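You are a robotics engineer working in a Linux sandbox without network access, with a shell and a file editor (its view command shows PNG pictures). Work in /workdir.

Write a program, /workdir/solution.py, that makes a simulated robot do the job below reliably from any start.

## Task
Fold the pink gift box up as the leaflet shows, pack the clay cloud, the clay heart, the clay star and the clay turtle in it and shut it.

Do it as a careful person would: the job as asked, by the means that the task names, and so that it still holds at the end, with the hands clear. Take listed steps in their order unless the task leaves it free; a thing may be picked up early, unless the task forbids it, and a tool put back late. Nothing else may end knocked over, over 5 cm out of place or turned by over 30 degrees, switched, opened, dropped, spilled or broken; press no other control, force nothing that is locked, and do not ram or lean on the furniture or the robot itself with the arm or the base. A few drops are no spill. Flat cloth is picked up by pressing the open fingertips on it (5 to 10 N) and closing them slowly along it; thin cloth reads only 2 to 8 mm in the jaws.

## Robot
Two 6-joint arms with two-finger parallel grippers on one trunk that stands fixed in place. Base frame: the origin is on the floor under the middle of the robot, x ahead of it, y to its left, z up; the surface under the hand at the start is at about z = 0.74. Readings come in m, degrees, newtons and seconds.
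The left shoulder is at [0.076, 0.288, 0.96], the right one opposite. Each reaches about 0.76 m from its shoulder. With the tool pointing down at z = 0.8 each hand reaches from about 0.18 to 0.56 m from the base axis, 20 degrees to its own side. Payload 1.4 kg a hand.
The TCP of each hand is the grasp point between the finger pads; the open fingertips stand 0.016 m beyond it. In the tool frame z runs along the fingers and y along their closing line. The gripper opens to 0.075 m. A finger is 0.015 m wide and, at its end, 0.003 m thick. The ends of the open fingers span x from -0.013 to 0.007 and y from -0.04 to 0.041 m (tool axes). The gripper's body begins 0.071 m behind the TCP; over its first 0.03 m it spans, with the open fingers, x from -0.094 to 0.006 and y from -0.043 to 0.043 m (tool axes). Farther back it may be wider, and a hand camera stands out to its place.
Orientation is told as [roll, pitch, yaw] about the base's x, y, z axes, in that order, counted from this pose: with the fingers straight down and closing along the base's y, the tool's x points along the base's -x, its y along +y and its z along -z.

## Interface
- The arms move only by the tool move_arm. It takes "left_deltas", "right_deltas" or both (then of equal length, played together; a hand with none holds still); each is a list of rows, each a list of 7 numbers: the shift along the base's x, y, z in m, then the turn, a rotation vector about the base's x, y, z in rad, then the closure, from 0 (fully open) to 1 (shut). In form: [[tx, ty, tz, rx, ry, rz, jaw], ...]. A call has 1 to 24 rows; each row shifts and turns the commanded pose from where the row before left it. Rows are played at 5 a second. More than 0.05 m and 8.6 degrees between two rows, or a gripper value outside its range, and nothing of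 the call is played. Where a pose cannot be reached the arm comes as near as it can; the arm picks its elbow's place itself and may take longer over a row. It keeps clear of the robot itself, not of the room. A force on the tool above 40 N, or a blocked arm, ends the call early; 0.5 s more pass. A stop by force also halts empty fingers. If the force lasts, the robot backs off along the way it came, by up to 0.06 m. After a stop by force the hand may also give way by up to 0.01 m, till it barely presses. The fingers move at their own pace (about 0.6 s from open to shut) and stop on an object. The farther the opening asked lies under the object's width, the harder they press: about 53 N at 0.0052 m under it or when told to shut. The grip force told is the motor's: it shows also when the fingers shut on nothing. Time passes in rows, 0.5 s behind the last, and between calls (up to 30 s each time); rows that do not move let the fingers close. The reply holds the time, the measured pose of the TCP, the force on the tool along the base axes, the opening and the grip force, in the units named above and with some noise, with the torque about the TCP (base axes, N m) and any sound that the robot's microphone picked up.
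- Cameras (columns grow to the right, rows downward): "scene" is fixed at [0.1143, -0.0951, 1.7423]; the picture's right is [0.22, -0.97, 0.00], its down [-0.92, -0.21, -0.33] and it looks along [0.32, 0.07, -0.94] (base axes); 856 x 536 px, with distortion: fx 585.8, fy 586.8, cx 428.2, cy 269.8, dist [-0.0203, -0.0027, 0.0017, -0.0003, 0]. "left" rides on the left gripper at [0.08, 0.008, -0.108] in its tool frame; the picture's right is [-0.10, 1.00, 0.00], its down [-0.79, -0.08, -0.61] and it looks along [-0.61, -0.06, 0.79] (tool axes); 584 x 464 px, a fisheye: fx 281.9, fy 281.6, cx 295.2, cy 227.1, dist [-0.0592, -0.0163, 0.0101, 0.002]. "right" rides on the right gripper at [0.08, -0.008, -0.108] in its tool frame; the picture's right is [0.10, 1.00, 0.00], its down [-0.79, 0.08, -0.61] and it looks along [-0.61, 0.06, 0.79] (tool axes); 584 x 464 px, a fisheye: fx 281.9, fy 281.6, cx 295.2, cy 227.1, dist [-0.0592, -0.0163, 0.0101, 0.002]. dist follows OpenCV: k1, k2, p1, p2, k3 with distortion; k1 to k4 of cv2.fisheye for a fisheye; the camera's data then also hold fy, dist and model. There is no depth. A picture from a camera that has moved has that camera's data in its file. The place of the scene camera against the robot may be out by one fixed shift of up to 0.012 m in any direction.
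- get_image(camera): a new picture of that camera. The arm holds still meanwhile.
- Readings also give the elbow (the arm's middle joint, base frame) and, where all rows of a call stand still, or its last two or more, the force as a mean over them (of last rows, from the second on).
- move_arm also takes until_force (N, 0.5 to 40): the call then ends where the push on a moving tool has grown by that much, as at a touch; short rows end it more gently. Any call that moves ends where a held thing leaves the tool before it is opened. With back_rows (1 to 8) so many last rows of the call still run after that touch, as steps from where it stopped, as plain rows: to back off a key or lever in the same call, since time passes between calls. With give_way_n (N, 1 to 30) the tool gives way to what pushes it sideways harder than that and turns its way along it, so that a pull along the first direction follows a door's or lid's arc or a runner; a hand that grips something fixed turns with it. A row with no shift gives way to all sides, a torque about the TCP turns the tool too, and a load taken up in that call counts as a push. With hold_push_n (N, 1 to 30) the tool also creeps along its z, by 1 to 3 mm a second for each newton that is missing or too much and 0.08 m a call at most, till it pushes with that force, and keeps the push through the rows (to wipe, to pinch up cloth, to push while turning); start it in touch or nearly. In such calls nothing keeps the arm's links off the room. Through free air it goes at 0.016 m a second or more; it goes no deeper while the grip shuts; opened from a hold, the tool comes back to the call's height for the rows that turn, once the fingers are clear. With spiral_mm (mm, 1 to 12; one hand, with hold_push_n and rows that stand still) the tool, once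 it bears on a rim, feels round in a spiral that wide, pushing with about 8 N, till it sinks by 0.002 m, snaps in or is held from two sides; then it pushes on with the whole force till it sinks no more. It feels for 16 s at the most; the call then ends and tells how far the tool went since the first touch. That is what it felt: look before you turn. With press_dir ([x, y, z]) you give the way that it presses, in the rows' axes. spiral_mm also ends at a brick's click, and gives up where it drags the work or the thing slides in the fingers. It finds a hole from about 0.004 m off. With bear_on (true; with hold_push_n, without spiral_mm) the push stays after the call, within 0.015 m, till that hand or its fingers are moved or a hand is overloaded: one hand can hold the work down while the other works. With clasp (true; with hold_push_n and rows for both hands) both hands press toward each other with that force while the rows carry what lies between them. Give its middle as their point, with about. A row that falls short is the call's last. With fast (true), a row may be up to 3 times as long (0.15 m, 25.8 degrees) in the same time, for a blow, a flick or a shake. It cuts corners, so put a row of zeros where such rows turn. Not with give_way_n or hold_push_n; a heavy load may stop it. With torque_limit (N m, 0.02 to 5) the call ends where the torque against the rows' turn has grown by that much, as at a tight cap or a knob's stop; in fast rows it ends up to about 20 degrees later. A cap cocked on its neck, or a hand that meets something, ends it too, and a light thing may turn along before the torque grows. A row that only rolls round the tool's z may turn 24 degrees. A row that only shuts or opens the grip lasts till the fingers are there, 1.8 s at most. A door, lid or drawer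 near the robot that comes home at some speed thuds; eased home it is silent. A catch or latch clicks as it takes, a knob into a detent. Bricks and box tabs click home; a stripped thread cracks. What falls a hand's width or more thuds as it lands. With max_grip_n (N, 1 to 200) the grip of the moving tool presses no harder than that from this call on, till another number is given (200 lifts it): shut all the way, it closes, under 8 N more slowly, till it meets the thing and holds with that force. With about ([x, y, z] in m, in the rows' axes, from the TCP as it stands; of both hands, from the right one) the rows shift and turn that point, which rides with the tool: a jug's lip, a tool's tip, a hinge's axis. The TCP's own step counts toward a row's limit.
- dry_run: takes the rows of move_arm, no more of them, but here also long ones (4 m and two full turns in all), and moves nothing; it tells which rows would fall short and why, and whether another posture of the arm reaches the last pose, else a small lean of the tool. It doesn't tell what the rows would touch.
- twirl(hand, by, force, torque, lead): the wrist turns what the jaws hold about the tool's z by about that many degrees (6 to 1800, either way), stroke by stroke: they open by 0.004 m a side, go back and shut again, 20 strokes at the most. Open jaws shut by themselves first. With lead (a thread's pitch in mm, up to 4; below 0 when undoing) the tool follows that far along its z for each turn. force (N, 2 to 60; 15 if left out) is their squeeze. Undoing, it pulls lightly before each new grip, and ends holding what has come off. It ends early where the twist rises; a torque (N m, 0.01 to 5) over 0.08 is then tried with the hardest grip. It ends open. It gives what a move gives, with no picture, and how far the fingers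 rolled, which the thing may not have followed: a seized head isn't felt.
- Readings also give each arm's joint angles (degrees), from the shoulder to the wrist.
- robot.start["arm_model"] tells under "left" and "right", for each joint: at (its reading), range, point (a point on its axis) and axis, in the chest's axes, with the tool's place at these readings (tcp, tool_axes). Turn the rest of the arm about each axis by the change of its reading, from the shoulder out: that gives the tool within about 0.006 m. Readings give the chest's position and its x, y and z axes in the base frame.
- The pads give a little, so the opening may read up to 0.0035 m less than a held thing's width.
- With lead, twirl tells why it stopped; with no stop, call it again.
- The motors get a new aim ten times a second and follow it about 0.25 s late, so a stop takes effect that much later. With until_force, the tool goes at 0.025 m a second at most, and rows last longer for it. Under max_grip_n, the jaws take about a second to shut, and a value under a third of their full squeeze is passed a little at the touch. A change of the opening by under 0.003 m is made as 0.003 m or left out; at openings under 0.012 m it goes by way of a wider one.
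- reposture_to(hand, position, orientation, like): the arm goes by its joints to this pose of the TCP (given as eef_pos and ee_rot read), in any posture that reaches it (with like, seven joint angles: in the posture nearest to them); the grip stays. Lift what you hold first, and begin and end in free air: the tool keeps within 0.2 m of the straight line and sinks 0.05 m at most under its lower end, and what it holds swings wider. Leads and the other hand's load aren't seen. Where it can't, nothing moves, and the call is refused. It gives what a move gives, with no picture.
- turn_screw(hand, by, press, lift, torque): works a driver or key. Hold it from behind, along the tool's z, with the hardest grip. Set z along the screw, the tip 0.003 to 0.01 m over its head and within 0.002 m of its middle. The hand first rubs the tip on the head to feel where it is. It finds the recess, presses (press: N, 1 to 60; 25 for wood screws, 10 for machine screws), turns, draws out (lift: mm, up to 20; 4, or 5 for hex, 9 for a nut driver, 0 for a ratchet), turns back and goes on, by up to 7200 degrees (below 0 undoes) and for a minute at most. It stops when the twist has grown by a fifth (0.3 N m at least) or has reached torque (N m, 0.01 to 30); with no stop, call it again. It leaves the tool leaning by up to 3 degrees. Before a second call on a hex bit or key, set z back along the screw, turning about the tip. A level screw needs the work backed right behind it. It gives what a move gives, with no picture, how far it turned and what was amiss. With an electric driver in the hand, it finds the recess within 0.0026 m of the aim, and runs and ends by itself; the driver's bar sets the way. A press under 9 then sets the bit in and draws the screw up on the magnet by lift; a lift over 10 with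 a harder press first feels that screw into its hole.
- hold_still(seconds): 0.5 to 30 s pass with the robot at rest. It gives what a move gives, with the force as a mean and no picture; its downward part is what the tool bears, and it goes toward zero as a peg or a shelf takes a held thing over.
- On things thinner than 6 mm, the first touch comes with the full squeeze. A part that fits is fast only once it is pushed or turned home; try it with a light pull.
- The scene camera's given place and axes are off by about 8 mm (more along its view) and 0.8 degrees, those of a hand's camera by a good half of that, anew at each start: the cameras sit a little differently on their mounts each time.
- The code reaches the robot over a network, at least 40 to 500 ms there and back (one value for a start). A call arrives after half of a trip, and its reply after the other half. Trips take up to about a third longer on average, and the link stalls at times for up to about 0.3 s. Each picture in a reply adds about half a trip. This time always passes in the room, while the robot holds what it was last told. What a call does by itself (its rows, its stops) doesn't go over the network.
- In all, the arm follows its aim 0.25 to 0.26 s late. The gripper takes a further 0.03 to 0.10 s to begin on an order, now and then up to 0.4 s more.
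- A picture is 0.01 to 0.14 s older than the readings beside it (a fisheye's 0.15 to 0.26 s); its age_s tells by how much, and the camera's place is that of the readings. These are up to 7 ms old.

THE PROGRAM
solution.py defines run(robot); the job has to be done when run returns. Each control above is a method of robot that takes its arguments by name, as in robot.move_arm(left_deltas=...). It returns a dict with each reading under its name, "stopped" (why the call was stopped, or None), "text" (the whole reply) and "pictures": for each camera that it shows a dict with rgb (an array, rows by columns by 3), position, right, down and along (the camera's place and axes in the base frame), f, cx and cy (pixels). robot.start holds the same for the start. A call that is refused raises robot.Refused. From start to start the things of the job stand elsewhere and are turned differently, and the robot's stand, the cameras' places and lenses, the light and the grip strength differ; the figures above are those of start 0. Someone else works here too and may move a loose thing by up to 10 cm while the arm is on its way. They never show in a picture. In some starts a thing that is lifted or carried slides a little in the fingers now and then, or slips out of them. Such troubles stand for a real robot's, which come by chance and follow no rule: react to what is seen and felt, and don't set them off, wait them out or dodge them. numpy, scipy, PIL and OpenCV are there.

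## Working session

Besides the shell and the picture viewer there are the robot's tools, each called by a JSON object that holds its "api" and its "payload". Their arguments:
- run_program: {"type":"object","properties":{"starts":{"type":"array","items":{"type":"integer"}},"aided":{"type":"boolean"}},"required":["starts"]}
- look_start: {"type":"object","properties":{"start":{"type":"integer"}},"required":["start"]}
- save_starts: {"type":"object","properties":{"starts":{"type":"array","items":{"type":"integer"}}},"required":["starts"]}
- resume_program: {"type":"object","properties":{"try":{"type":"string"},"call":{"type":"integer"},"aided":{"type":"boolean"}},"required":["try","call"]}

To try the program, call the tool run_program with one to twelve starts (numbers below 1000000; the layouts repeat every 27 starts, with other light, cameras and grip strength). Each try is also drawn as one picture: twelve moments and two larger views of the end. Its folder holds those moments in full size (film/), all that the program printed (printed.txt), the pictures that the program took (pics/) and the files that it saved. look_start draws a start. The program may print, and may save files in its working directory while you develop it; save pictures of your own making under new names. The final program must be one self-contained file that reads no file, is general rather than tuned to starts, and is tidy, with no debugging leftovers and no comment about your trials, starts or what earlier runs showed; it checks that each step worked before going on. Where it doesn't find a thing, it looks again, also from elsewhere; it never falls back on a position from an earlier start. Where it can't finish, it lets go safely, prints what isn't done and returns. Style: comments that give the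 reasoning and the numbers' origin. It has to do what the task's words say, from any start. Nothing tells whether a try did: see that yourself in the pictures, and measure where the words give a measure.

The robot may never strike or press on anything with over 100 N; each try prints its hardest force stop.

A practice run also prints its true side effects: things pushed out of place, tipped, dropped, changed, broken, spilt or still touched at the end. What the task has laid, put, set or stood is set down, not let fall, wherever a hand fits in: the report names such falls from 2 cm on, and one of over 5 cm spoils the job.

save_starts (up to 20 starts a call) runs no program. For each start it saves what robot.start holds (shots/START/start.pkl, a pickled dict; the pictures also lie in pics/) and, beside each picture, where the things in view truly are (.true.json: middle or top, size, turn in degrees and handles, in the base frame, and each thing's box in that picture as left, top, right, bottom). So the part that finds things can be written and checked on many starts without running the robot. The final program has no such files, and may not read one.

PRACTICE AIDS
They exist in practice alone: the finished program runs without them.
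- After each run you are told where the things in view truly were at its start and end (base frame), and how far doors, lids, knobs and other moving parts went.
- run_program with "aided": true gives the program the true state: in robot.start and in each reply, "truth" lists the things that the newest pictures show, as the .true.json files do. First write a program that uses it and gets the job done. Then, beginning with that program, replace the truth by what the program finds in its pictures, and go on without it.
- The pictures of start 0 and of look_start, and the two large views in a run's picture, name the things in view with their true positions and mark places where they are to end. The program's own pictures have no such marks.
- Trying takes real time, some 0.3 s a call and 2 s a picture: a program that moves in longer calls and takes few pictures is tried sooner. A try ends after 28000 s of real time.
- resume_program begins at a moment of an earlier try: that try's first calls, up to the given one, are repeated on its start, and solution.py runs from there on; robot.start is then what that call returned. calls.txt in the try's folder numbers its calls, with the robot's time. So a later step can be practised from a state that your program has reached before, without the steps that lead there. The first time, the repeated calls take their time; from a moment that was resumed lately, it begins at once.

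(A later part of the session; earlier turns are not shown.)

```bash
cd /workdir; ls; wc -l src/*.py; cat dev/build.sh; cat dev/kin.sh; cat dev/tj.sh
```

```text
MUJOCO_LOG.TXT
__pycache__
dev
old
pics
runs
shots
solution.py
src
start0
   185 src/a_base.py
   149 src/b_card.py
   320 src/c_arm.py
   486 src/d_sight.py
   440 src/e_work.py
   537 src/f_steps.py
   352 src/g_job.py
  2469 total
#!/bin/sh
# build.sh [python line with dev settings]   |   build.sh final
cd /workdir; cat src/[a-g]_*.py > solution.py
[ "$1" = final ] || { echo "$1" >> solution.py; cat dev/x_log.py >> solution.py; }
python3 -m py_compile solution.py
#!/bin/sh
cd /workdir; S="$1"; shift; for n in $S; do echo $n; done | xargs -P 2 -I{} sh -c "timeout 400 python3 dev/kin.py {} $* 2>&1 | tail -12"
#!/bin/sh
# tj.sh "starts" opts : twin runs, two at a time
cd /workdir; S="$1"; shift; for n in $S; do echo $n; done | xargs -P 2 -I{} sh -c "timeout 540 python dev/tj.py {} $* > /tmp/o{}.txt 2>&1; cat /tmp/o{}.txt | tail -5"
```

```bash
cd /workdir; cat src/a_base.py src/b_card.py
```

```text
import collections
import contextlib
import itertools
import re

import cv2
import numpy as np
from scipy import ndimage
from scipy.spatial.distance import cdist
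from scipy.spatial.transform import Rotation

# ---------------------------------------------------------------------------
# Geometry. Lengths are in m, poses are 4 x 4 matrices; most functions also
# take whole arrays of them.
# ---------------------------------------------------------------------------
AHEAD, LEFT, UP = np.eye(3)
TOOL_DOWN = np.diag([-1.0, 1.0, -1.0])  # the tool's axes at roll = pitch = yaw = 0


class Trouble(Exception):
    """A step cannot go on as planned."""


def turn(rotvec):
    return cv2.Rodrigues(np.asarray(rotvec, float))[0]


def rotvec(matrix):
    return Rotation.from_matrix(matrix).as_rotvec()


def about(axis, degrees):
    turns = Rotation.from_rotvec(np.outer(np.radians(degrees), axis))
    return turns.as_matrix().reshape(np.shape(degrees) + (3, 3))


def pose(rotation, position=(0, 0, 0)):
    out = np.zeros(np.broadcast_shapes(np.shape(rotation)[:-2], np.shape(position)[:-1]) + (4, 4))
    out[..., :3, :3], out[..., :3, 3], out[..., 3, 3] = rotation, position, 1
    return out


def shift(vector):
    return pose(np.eye(3), vector)


def inverse(frame):
    return np.linalg.inv(frame)


def apply(frame, points):
    if np.ndim(points) == 1:
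        return frame[..., :3, :3] @ points + frame[..., :3, 3]
    return points @ np.swapaxes(frame[..., :3, :3], -1, -2) + frame[..., None, :3, 3]


def hinge(point, axis, degrees):
    rotation = turn(np.radians(degrees) * np.asarray(axis))
    return pose(rotation, point - rotation @ point)


def between(a, b, share):
    return pose(turn(share * rotvec(b[:3, :3] @ a[:3, :3].T)) @ a[:3, :3],
                a[:3, 3] + share * (b[:3, 3] - a[:3, 3]))


def gap(a, b):
    """Shift and turn, in the common axes, that lead from pose a to pose b."""
    return np.concatenate([b[:3, 3] - a[:3, 3], rotvec(b[:3, :3] @ a[:3, :3].T)])


def norm(vector):
    return np.linalg.norm(vector, axis=-1)


def unit(vector):
    return np.asarray(vector, float) / norm(vector)[..., None]


def dot(a, b):
    return (a * b).sum(-1)


def sincos(degrees):
    return np.sin(np.radians(degrees)), np.cos(np.radians(degrees))


class Chain:
    """One arm: a yaw joint, three pitch joints in one upright plane, a wrist yaw and a roll."""
    REAL = [0, 1, 3, 4, 5, 6]  # the third of the seven readings belongs to no joint

    def __init__(self, model, chest):
        at = np.radians(model["at"])[self.REAL]
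        points = np.array(model["point"])[self.REAL] + chest
        self.low, self.high = np.radians(model["range"])[self.REAL].T
        self.foot = points[0] * [1, 1, 0]
        # The axes of the last two joints meet in the wrist's centre.
        axes = unit(np.array(model["axis"])[self.REAL])
        wrist = points[4] + axes[4] * ((points[5] - points[4]) @ axes[4])
        self.wrist = np.array(model["tool_axes"]) @ (wrist - chest - model["tcp"])
        # Places in the arm's plane are complex numbers: outward + i * upward.
        flat = [(p - self.foot) @ (np.cross(axes[1], UP) + 1j * UP) for p in (*points[1:4], wrist)]
        self.shoulder = flat[0]
        self.links = np.diff(flat) * np.exp(1j * np.cumsum(at[1:4]))

    def forward(self, joints):
        """The tool's pose; shoulder, elbow, wrist joint and wrist centre; the joints' axes."""
        sin, cos = np.sin(joints)[..., None], np.cos(joints)[..., None]
        out = cos[..., 0, :] * AHEAD + sin[..., 0, :] * LEFT
        across = cos[..., 0, :] * LEFT - sin[..., 0, :] * AHEAD
        pitches = np.exp(-1j * np.cumsum(joints[..., 1:4], -1))
        flat = self.shoulder + (self.links * pitches) @ np.triu(np.ones((3, 4)), 1)
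        points = self.foot + flat.real[..., None] * out[..., None, :] + flat.imag[..., None] * UP
        fifth = pitches[..., 2:].real * out + pitches[..., 2:].imag * UP
        straight = pitches[..., 2:].real * UP - pitches[..., 2:].imag * out
        z = straight * sin[..., 4, :] + across * cos[..., 4, :]
        side = straight * cos[..., 4, :] - across * sin[..., 4, :]
        rotation = np.stack([cos[..., 5, :] * fifth - sin[..., 5, :] * side,
                             -sin[..., 5, :] * fifth - cos[..., 5, :] * side, z], -1)
        tool = pose(rotation, points[..., 3, :] - rotation @ self.wrist)
        return tool, points, np.stack([UP + 0 * z, across, across, across, fifth, z], -2)

    def solve(self, tool):
        """The joints for a pose, and the degrees that the elbow has to spare before it is straight."""
        wrist = apply(tool, self.wrist) - self.foot
        yaw = np.arctan2(wrist[..., 1], wrist[..., 0])
        level = (tool[..., 0, :3] + 1j * tool[..., 1, :3]) * np.exp(-1j * yaw)[..., None]
        out, across, up = level.real, level.imag, tool[..., 2, :3]  # of the tool's three axes
        pitch = np.pi - np.arctan2(out[..., 2], -up[..., 2])
        fifth = np.cos(pitch)[..., None] * out - np.sin(pitch)[..., None] * up  # in tool axes
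        span = norm(wrist[..., :2]) + 1j * wrist[..., 2] - self.links[2] * np.exp(-1j * pitch) - self.shoulder
        upper, lower = np.abs(self.links[:2])
        cosine = (abs(span) ** 2 - upper ** 2 - lower ** 2) / (2 * upper * lower)
        bend = np.arccos(np.clip(cosine, -1, 1))
        rise = np.angle(span) + np.angle(upper + lower * np.exp(1j * bend))
        second = np.angle(self.links[0]) - rise
        third = np.angle(self.links[1]) - (rise - bend) - second
        joints = np.stack([yaw, second, third, pitch - second - third, np.arccos(np.clip(across[..., 2], -1, 1)),
                           np.arctan2(-fifth[..., 1], fifth[..., 0])], -1)
        return joints, np.degrees(2 * (0.97 - cosine))

    def jacobian(self, joints, point):
        """How a point of the tool moves with each joint (6 x 3); times a force, the motors' torques."""
        _, points, axes = self.forward(joints)
        pivots = np.concatenate([self.foot + 0 * points[..., :1, :], points, points[..., 3:, :]], -2)
        return np.cross(axes, point[..., None, :] - pivots)


class View:
    """One picture with its lens; frame is the camera's pose as told."""

    def __init__(self, picture):
        self.rgb = picture["rgb"]
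        axes = np.array([picture["right"], picture["down"], picture["along"]], float).T
        self.frame = pose(Rotation.from_matrix(axes).as_matrix(), picture["position"])
        self.focal = np.array([picture["f"], picture.get("fy", picture["f"])])
        self.centre = np.array([picture["cx"], picture["cy"]])
        self.fisheye = picture.get("model") == "fisheye"
        self.dist = np.append(picture.get("dist", []), np.zeros(5))[:5]

    def project(self, points):
        """Pixels of points given in the camera's axes."""
        k = self.dist
        xy, z = points[..., :2], points[..., 2]
        if self.fisheye:
            r = np.maximum(np.hypot(xy[..., 0], xy[..., 1]), 1e-9)
            t = np.minimum(np.arctan2(r, z), 1.5)
            s = t * t
            flat = xy * (t * (1 + s * (k[0] + s * (k[1] + s * (k[2] + s * k[3])))) / r)[..., None]
        else:
            a, b = np.moveaxis(np.clip(xy / np.maximum(z, 1e-3)[..., None], -1.8, 1.8), -1, 0)
            s = a * a + b * b
            radial = 1 + s * (k[0] + s * (k[1] + s * k[4]))
            flat = np.stack([a * radial + 2 * k[2] * a * b + k[3] * (s + 2 * a * a),
                             b * radial + k[2] * (s + 2 * b * b) + 2 * k[3] * a * b], -1)
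        return flat * self.focal + self.centre

    def rays(self, pixels):
        """Unit rays, in the camera's axes, through these pixels."""
        flat = ((np.asarray(pixels, float) - self.centre) / self.focal).reshape(-1, 1, 2)
        if self.fisheye:
            flat = cv2.fisheye.undistortPoints(flat, np.eye(3), self.dist[:4])
        else:
            flat = cv2.undistortPoints(flat, np.eye(3), self.dist)
        return unit(np.column_stack([flat[:, 0], np.ones(len(flat))]))


# ---------------------------------------------------------------------------
# The card. Its own axes: origin on the table under the middle of the box's
# floor, x toward the lid, y to the left, z up. The cut is given in mm, as
# measured on rectified pictures of the flat blank.
# ---------------------------------------------------------------------------
TABLE = 0.74
CARD = 0.0028  # thickness


def mirrored(half):
    return half + [(x, -y) for x, y in half[::-1]]


def cut():
    """Each panel: parent, the middle of its crease, the way it lies from there, outline."""
    panels = {
        "floor": (None, (0, 0), (1, 0), mirrored([(81.5, 76.5), (-81.5, 76.5)])),
        "front": ("floor", (-81.5, 0), (-1, 0), mirrored([(-81.5, 77.7), (-132.5, 77.7)])),
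        "rim": ("front", (-132.5, 0), (-1, 0), mirrored([(-132.5, 73.5), (-139.5, 73.5)])),
        "inner": ("rim", (-139.5, 0), (-1, 0), mirrored(
            [(-139.5, 73.5), (-187.8, 70.5), (-187.8, 59), (-190.6, 57.5), (-190.6, 25.5), (-187.8, 24)])),
        "back": ("floor", (81.5, 0), (1, 0), mirrored([(132.5, 77.7), (81.5, 77.7)])),
        "lid": ("back", (132.5, 0), (1, 0), mirrored([(286, 73), (132.5, 73)])),
        "flap": ("lid", (286, 0), (1, 0), mirrored([(329.5, 56), (286, 67)])),
    }
    for name, s in (("left", 1), ("right", -1)):
        def side(outline):
            return [(x, s * y) for x, y in outline][::s]
        panels[name + " side"] = ("floor", (0, s * 76.5), (0, s), side(
            [(79, 76.5), (79, 127.8), (-79, 127.8), (-79, 76.5)]))
        panels[name + " front ear"] = (name + " side", (-78, s * 102.5), (-1, 0), side(
            [(-79, 79), (-79, 126), (-118, 126), (-137.5, 116), (-137.5, 79)]))
        panels[name + " back ear"] = (name + " side", (78, s * 102.5), (1, 0), side(
            [(136.5, 80), (136.5, 116), (117, 126), (79, 126), (79, 80)]))
        panels[name + " wing"] = ("lid", (209, s * 71.8), (0, s), side(
            [(278.8, 73), (263.7, 115.2), (187, 115), (172, 109), (158, 100), (145, 88), (139, 73)]))
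    return panels


class Panel:
    def __init__(self, parent, crease, outward, outline):
        self.parent = parent
        self.crease = np.array([crease[0] / 1000, crease[1] / 1000, CARD / 2])
        self.outward = np.array([*outward, 0.0])
        self.axis = np.cross(self.outward, UP)  # a positive angle folds the panel up
        # Crease axes: x outward, y along the crease, z to the box's inside.
        self.axes = pose(np.column_stack([self.outward, -self.axis, UP]), self.crease)
        self.outline = np.array(outline) / 1000  # anticlockwise
        # The convex hull as eight half planes (normal, offset); some come twice.
        hull = cv2.convexHull(self.outline.astype("float32"))[:, 0].astype(float)
        normals = unit((np.roll(hull, -1, 0) - hull)[:, ::-1] * [1, -1])
        self.bounds = np.resize(np.column_stack([normals, dot(normals, hull)]), (8, 3))
        rim = np.vstack([np.linspace(a, b, 1 + int(norm(b - a) / 0.03), endpoint=False)
                         for a, b in zip(hull, np.roll(hull, -1, 0))])
        self.rim = np.column_stack([rim, np.zeros(len(rim))])

    def holds(self, points):
        """Which of these points of the flat blank lie on this panel."""
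        x, y = points[..., 0, None], points[..., 1, None]
        (ax, ay), (bx, by) = self.outline.T, np.roll(self.outline, -1, 0).T
        crossed = ((ay > y) != (by > y)) & (x < ax + (y - ay) * (bx - ax) / (by - ay + 1e-12))
        return crossed.sum(-1) % 2 == 1


PANELS = {name: Panel(*data) for name, data in cut().items()}
NAMES = list(PANELS)
FOLDS = NAMES[1:]
BOUNDS = np.array([panel.bounds.T for panel in PANELS.values()])


def outlines():
    """Points along the cut edges and creases: panel number, place, outward normal, and whether it is a cut edge."""
    found = []
    for number, panel in enumerate(PANELS.values()):
        for a, b in zip(panel.outline, np.roll(panel.outline, -1, 0)):
            count, normal = round(norm(b - a) / 0.007), unit([b[1] - a[1], a[0] - b[0]])
            for point in np.linspace(a, b, 2 * count + 1)[1::2]:
                is_cut = not any(other.holds(point + 0.0008 * normal) for other in PANELS.values())
                if is_cut or panel.parent and PANELS[panel.parent].holds(point + 0.0008 * normal):
                    found.append((number, [*point, 0], [*normal, 0], is_cut))
    return map(np.array, zip(*found))


EDGE_PANEL, EDGE_POINT, EDGE_NORMAL, EDGE_CUT = outlines()


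def place_at(x, y, heading):
    return pose(about(UP, heading), np.stack(np.broadcast_arrays(x, y, TABLE), -1))


def flat_place(frame):
    return np.array([*frame[:2, 3], np.degrees(np.arctan2(frame[1, 0], frame[0, 0]))])


def kept(deepest):
    """The angle at which a crease rests after it was held for some seconds at this angle.

    Measured: it is elastic for 13 degrees, and springs back by half a degree more for each degree it keeps.
    """
    return max(0.0, (deepest - 13) / 1.52)


class Card:
    """The floor's pose and every crease's angle in degrees."""

    def __init__(self, frame, angles=None):
        self.frame = frame
        self.angles = dict.fromkeys(FOLDS, 0.0) | (angles or {})
        self.frames = {"floor": frame}  # for each panel, from the flat blank to where it now is
        for name in FOLDS:
            panel = PANELS[name]
            self.frames[name] = self.frames[panel.parent] @ hinge(panel.crease, panel.axis, self.angles[name])
        self.onto = np.array(list(self.frames.values()))
        self.into = inverse(self.onto)

    def bent(self, angles):
        return Card(self.frame, self.angles | angles)

    def at(self, frame):
        return Card(frame, self.angles)

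    def toward(self, other, share):
        return Card(between(self.frame, other.frame, share),
                    {name: angle + share * (other.angles[name] - angle) for name, angle in self.angles.items()})

    def axes(self, name):
        """The crease axes of a panel as they have turned with it."""
        return self.frames[name] @ PANELS[name].axes

    def rims(self):
        return np.vstack([apply(self.frames[name], panel.rim) for name, panel in PANELS.items()])

    def clearance(self, balls, ignore=()):
        """How far these balls (x, y, z, radius) are from the card."""
        heeded = [name not in ignore for name in NAMES]
        local = apply(self.into[heeded], balls[:, :3])
        beside = (local[..., :2] @ BOUNDS[heeded, :2] - BOUNDS[heeded, 2:]).max(-1, initial=0)
        over = np.maximum(np.abs(local[..., 2] - CARD / 2) - CARD / 2, 0)
        return (np.hypot(beside, over) - balls[:, 3]).min(initial=1)

    def ranges(self, eye, points, names=NAMES):
        """For the rays from the eye to these points: at what share of the way they first meet the card."""
        start, ends = apply(self.into, eye)[:, None], apply(self.into, points)
        shares = (CARD / 2 - start[..., 2]) / (ends[..., 2] - start[..., 2] + 1e-12)
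        met = start[..., :2] + shares[..., None] * (ends - start)[..., :2]
        inside = (met @ BOUNDS[:, :2] - BOUNDS[:, 2:]).max(-1) < 0.001
        return np.where(inside & (shares > 0), shares, np.inf)[[name in names for name in NAMES]].min(0)
```

```bash
cd /workdir; cat src/c_arm.py
```

```text
# ---------------------------------------------------------------------------
# The arms
# ---------------------------------------------------------------------------
OPEN = 0.075
TIP = np.array([0.0, 0.0, 0.016])  # between the fingers' ends, in tool axes
GAINS = np.array([80, 80, 80, 10, 10, 10.0])  # N m per rad by which a joint yields
LAG = np.radians([0.3, 0.55, 0.55, 0.4, 0.42, 0.38])  # how far friction keeps a joint behind
STAND = (0.18, 0.93)  # the plate that the arms stand on ends at this x and lies under this z
# The parts of a hand that stick out most, as balls: camera, the body's corners, motor, wrist, fingertips.
BULK = np.array([(0.085, 0, -0.112, 0.022), *[(x, y, -0.086, 0.016) for x in (-0.08, -0.008) for y in (-0.028, 0.028)],
                 (-0.044, 0, -0.14, 0.034), (-0.044, 0, -0.185, 0.042), (0, 0, -0.02, 0.01)])


def hand_balls(opening, tool=np.eye(4)):
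    """The gripper as balls (x, y, z, radius)."""
    balls = []
    for depth in (0.001, 0.012, 0.026, 0.042, 0.06, 0.076):
        # A finger is a pyramid: its back slants by 45 degrees, its outer face by 16.
        radius = 0.0015 + 0.145 * depth
        for x in np.linspace(0.006 - radius, radius - 0.009 - depth, 2 + int(depth / 0.018)):
            balls += [(x, s * (opening / 2 + radius), TIP[2] - depth, radius) for s in (1, -1)]
    balls += [(x, y, -0.086, 0.016) for x in (-0.08, -0.056, -0.032, -0.008) for y in (-0.028, 0, 0.028)]
    balls += [(-0.044, 0, z, 0.034) for z in (-0.115, -0.14, -0.166)]  # the motor
    balls += [(x, 0, -0.115, 0.01) for x in (0, 0.02, 0.04, 0.06)] + [BULK[0]]  # the camera on its stalk
    return moved(np.array(balls), tool)


def moved(balls, frame):
    return np.column_stack([apply(frame, balls[:, :3]), balls[:, 3]])


def apart(balls, others):
    return (cdist(balls[:, :3], others[:, :3]) - balls[:, 3:] - others[:, 3]).min(initial=1)


def from_stand(points):
    return np.maximum(points[..., 0] - STAND[0], points[..., 2] - STAND[1])


def backed(tool, distance):
    return tool @ shift([0, 0, -distance])


class Aim:
    """A pose of the tool, the force that a point of it is to put on the world there, and the jaws' opening."""

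    def __init__(self, tool, force=(0, 0, 0), point=TIP, opening=None):
        self.tool, self.force, self.point = tool, np.array(force, float), np.array(point, float)
        self.opening = opening

    def toward(self, other, share):
        opening = None if other.opening is None else self.opening + share * (other.opening - self.opening)
        return Aim(between(self.tool, other.tool, share), self.force + share * (other.force - self.force),
                   other.point, opening)

    def within(self, frame):
        """This aim, which was given in the axes of a frame."""
        return Aim(frame @ self.tool, frame[..., :3, :3] @ self.force, self.point, self.opening)

    def pushing(self, force):
        return Aim(self.tool, force, self.point, self.opening)


class Arm:
    def __init__(self, name, start):
        self.name = name
        self.side = 1 if name == "left" else -1
        self.chain = Chain(start["arm_model"][name], np.array(start["chest position"]))
        self.offsets = np.zeros(6)  # true joints minus read joints
        self.trim = np.zeros(6)  # what the command needs besides, as learnt from the readings
        self.note(start)
        self.mount = inverse(self.reading) @ View(start["pictures"][name]).frame
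        self.wanted_opening = OPEN
        self.restart(self.reading)
        self.doubts = []

    def note(self, reply):
        angles = Rotation.from_euler("xyz", reply[self.name + "_ee_rot"], degrees=True)
        self.reading = pose(angles.as_matrix() @ TOOL_DOWN, reply[self.name + "_eef_pos"])
        self.joints = self.chain.solve(self.reading)[0]
        self.opening, self.grip = reply[self.name + "_opening"], reply[self.name + "_gripper_force"]

    def restart(self, command):
        """After a stop, the next rows count from about this pose."""
        self.command = command
        self.goal = self.loaded = self.joints
        self.way = np.zeros(6)
        self.force, self.point = np.zeros(3), TIP
        self.doubts = [1, 1, 1 / 2, 1 / 3]

    def rebase(self):
        """In free air the tool is where it was sent. That shows it if the robot has cut rows short unnoticed."""
        miss = gap(self.chain.forward(self.goal)[0], self.reading)
        if norm(miss * [1, 1, 1, 0.2, 0.2, 0.2]) > 0.011:
            self.doubts = [1, 1 / 2, 1 / 3]
        if self.doubts:
            miss *= self.doubts.pop(0)
            self.command = pose(turn(miss[3:]) @ self.command[:3, :3], self.command[:3, 3] + miss[:3])

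    @property
    def tool(self):
        return self.chain.forward(self.joints + self.offsets)[0]

    @property
    def aim(self):
        return Aim(self.chain.forward(self.goal + self.offsets)[0], self.force, self.point, self.wanted_opening)

    def solve(self, tool):
        """True joints for a pose, and the degrees to spare; the robot limits the joints as it reads them."""
        joints, spare = self.chain.solve(tool)
        read = joints - self.offsets
        room = np.minimum(np.minimum(joints, read) - self.chain.low, self.chain.high - np.maximum(joints, read))
        return joints, np.minimum(spare, np.degrees(room.min(-1)))

    def spare(self, tool):
        return self.solve(tool)[1]

    def bearing(self, aim):
        """The joints to ask for: beyond the aim by what they yield under its force."""
        joints = self.chain.solve(aim.tool)[0]
        torques = dot(self.chain.jacobian(joints, apply(aim.tool, aim.point)), aim.force[..., None, :])
        return joints - self.offsets + torques / GAINS

    def command_for(self, aim):
        """The pose to ask for next. It is ahead by what the joints' friction takes."""
        self.goal, self.force, self.point = self.chain.solve(aim.tool)[0] - self.offsets, aim.force, aim.point
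        if aim.opening is not None:
            self.wanted_opening = aim.opening
        loaded = self.bearing(aim)
        self.way = np.clip(self.way + (loaded - self.loaded) / np.radians(0.25), -1, 1)
        self.loaded = loaded
        return self.chain.forward(np.clip(loaded + self.trim + LAG * self.way, self.chain.low, self.chain.high))[0]

    def balls(self, joints=None, hand=None):
        """The whole arm as balls, at these true joints or where it was sent."""
        tool, (shoulder, elbow, wrist, centre), axes = self.chain.forward(
            self.goal + self.offsets if joints is None else joints)
        links = np.vstack([np.linspace(shoulder, elbow, 5)[2:], np.linspace(elbow, wrist, 6)[1:],
                           (wrist + centre) / 2])
        # The motor of the fifth joint sticks out along its axis, to 0.1 m from the wrist's centre.
        motor = np.array([[0, 0.048], [0, 0.071], [0.25, 0.071]]) @ [wrist - centre, -axes[4]] + centre
        return np.vstack([moved(hand_balls(self.wanted_opening) if hand is None else hand, tool),
                          np.column_stack([links, np.full(len(links), 0.042)]), np.column_stack([motor, [0.034] * 3])])


def route(arm, end, clearance, margin=0.02):
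    """Joint waypoints to the end; near its ends a route may be as tight as they are."""
    chain, start = arm.chain, arm.goal + arm.offsets
    ends = [(joints, clearance(joints)) for joints in (start, end)]
    levers = np.array([0.45, 0.45, 0.4, 0.25, 0.2, 0.12])  # m of the hand's way for each rad

    def length(*path):
        return norm(np.diff(path, axis=0) * levers).sum()

    def free(a, b):
        count = int(length(a, b) / 0.012) + 1
        for share in sorted(np.arange(1, count + 1) / count, key=lambda share: abs(share - 0.5)):
            joints = a + share * (b - a)
            if clearance(joints) < min(margin, *(tight - 0.002 + 0.15 * length(joints, q) for q, tight in ends)):
                return False
        return True

    def exits(joints):
        """The pose itself, and places straight back from it or above it that can be had freely."""
        tool = chain.forward(joints)[0]
        found = [[joints]]
        for way in (UP, -tool[:3, 2]):
            path = [joints]
            for distance in (0.02, 0.05, 0.09, 0.14):
                farther, spare = arm.solve(shift(way * distance) @ tool)
                if spare < 3 or not free(path[-1], farther):
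                    break
                path = path + [farther]
                found.append(path)
        return found

    outs, ins = exits(start), [path[::-1] for path in exits(end)]
    for out, back in sorted(itertools.product(outs, ins), key=lambda pair: length(*pair[0], *pair[1])):
        if free(out[-1], back[0]):
            return out + back
    # Else trees grow from both ends till they meet.
    chance = np.random.default_rng(0)
    for attempt in range(500):
        out, back = outs[chance.integers(len(outs))], ins[chance.integers(len(ins))]
        via = out[-1] + chance.random() * (back[0] - out[-1]) + chance.normal(size=6) * (0.03 + attempt / 6000) / levers
        if (via < chain.low).any() or (via > chain.high).any() or arm.spare(chain.forward(via)[0]) < 5 \
                or clearance(via) < margin:
            continue
        out, back = min(outs, key=lambda path: length(path[-1], via)), min(ins, key=lambda path: length(via, path[0]))
        there, onward = free(out[-1], via), free(via, back[0])
        outs += [out + [via]] * there
        ins += [[via] + back] * onward
        if there and onward:
            path, shorter = out + [via] + back, [start]
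            while len(path) > 1:
                path = path[next((n for n in range(len(path) - 1, 1, -1) if free(path[0], path[n])), 1):]
                shorter.append(path[0])
            return shorter
    if margin > 0.006:
        return route(arm, end, clearance, margin / 2)
    raise Trouble(f"no free way for the {arm.name} arm")


class Rig:
    """Both arms, moved by aims in the true base frame."""

    def __init__(self, robot):
        self.robot = robot
        self.left, self.right = self.arms = Arm("left", robot.start), Arm("right", robot.start)
        self.heard = ""

    def other(self, arm):
        return self.right if arm is self.left else self.left

    def move(self, paths, step=0.012, rest=0, **options):
        """Takes each arm through its aims, in step with the other; step is the way per row in m."""
        paths = {arm: aims if isinstance(aims, list) else [aims] for arm, aims in paths.items()}
        for arm, aims in paths.items():
            if arm.spare(np.array([aim.tool for aim in aims])).min() < -3:
                raise Trouble(f"the {arm.name} hand cannot reach that far")
        rows = {arm: [] for arm in paths}
        for number in range(max(map(len, paths.values()))):
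            legs = {arm: (arm.aim, aims[min(number, len(aims) - 1)]) for arm, aims in paths.items()}
            count = 1 + int(max(max(norm(gap(a.tool, b.tool) * [1, 1, 1, 0.15, 0.15, 0.15]) / step,
                                    norm(b.force - a.force) / 8) for a, b in legs.values()))
            for share in np.arange(1, count + 1) / count:
                self.add_rows(rows, {arm: arm.command_for(a.toward(b, share)) for arm, (a, b) in legs.items()})
        for _ in range(rest):
            self.add_rows(rows, {arm: arm.command for arm in paths})
        self.play(rows, options)

    @staticmethod
    def add_rows(rows, commands):
        """Rows are kept as pairs of the pose that they start from and their seven numbers."""
        deltas = {arm: gap(arm.command, command) for arm, command in commands.items()}
        # A row may be 0.05 m and 0.15 rad long.
        count = 1 + int(max(max(norm(d[:3]) / 0.049, norm(d[3:]) / 0.148) for d in deltas.values()))
        for arm, delta in deltas.items():
            row = [*map(float, delta / count), float(np.clip(1 - arm.wanted_opening / OPEN, 0, 1))]
            rows[arm] += [(between(arm.command, commands[arm], n / count), row) for n in range(count)]
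            arm.command = commands[arm]

    def play(self, rows, options):
        total = len(next(iter(rows.values())))
        size = -(-total // -(-total // 24))
        for first in range(0, total, size):
            try:
                reply = self.robot.move_arm(
                    **{arm.name + "_deltas": [row for _, row in rows[arm][first:first + size]] for arm in rows}, **options)
                why, played = reply["stopped"] or self.shortfall(reply, rows), first + size
            except self.robot.Refused as refusal:
                reply, why, played = self.robot.hold_still(seconds=0.5), str(refusal), first
            self.note(reply)
            if why:
                for arm in self.arms if reply["stopped"] else rows:
                    arm.restart(arm.reading if reply["stopped"] else rows[arm][played][0] if played < total else arm.command)
                raise Trouble(why)

    @staticmethod
    def shortfall(reply, arms):
        """Tells of rows that fell short by much. The soft arm bears a small shortfall, which is made up in free air."""
        for arm in arms:
            for key, text in reply.items():
                if key.startswith(arm.name + " hand out of reach"):
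                    arm.doubts = [1, 1 / 2, 1 / 3]
                    if max(map(float, re.findall(r"short by ([\d.]+) m", text)), default=1) > 0.015:
                        return key
        return None

    def note(self, reply):
        self.heard += reply.get("heard") or ""
        for arm in self.arms:
            arm.note(reply)

    def wait(self, seconds):
        self.note(self.robot.hold_still(seconds=seconds))

    def settle(self, arm, within=0.0015):
        """In free air: brings the fingertips nearer to their aim than friction left them."""
        for _ in range(3):
            if norm(apply(arm.tool, TIP) - apply(arm.aim.tool, TIP)) < within:
                return
            miss = np.clip(arm.goal - arm.joints, -0.02, 0.02)
            way = np.where(np.abs(miss) > np.radians(0.15), np.sign(miss), arm.way)
            # A joint that turns back gets only part of what friction may take, so that it does not overshoot.
            arm.way, arm.trim = way, np.clip(arm.trim + miss - 0.5 * LAG * (way - arm.way), -0.03, 0.03)
            self.move({arm: arm.aim}, rest=1)

    def jaws(self, arm, opening, **options):
        arm.wanted_opening = opening
        self.move({arm: arm.aim}, rest=3, **options)

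    def loosely(self, arm, aims, **options):
        """A move in which card slides or snaps. The robot stops at that as at a lost load or a knock; then go on."""
        other = self.other(arm)
        paths, hold = {arm: aims}, other.aim
        patience = 8
        while True:
            try:
                return self.move(paths, **options)
            except Trouble as trouble:
                patience -= 1 if "left the tool" in str(trouble) else 3 if "40 N" in str(trouble) else patience
                if patience <= 0:
                    raise
                paths = {arm: aims[-1] if isinstance(aims, list) else aims, other: hold}

    def steer(self, arm, aim, force, most=15.0):
        """Takes a fingertip to its aim against a load, by pushing harder while it lags; gives the force it took."""
        for _ in range(3):
            self.loosely(arm, aim.pushing(force), step=0.008)
            place = apply(aim.tool, aim.point)
            miss = place - apply(arm.tool, aim.point)
            if norm(miss) < 0.002:
                break
            levers = arm.chain.jacobian(arm.joints + arm.offsets, place)
            force = force + 0.7 * np.linalg.solve(levers.T / GAINS @ levers, miss)
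            force *= min(1, most / norm(force))
        return force
```

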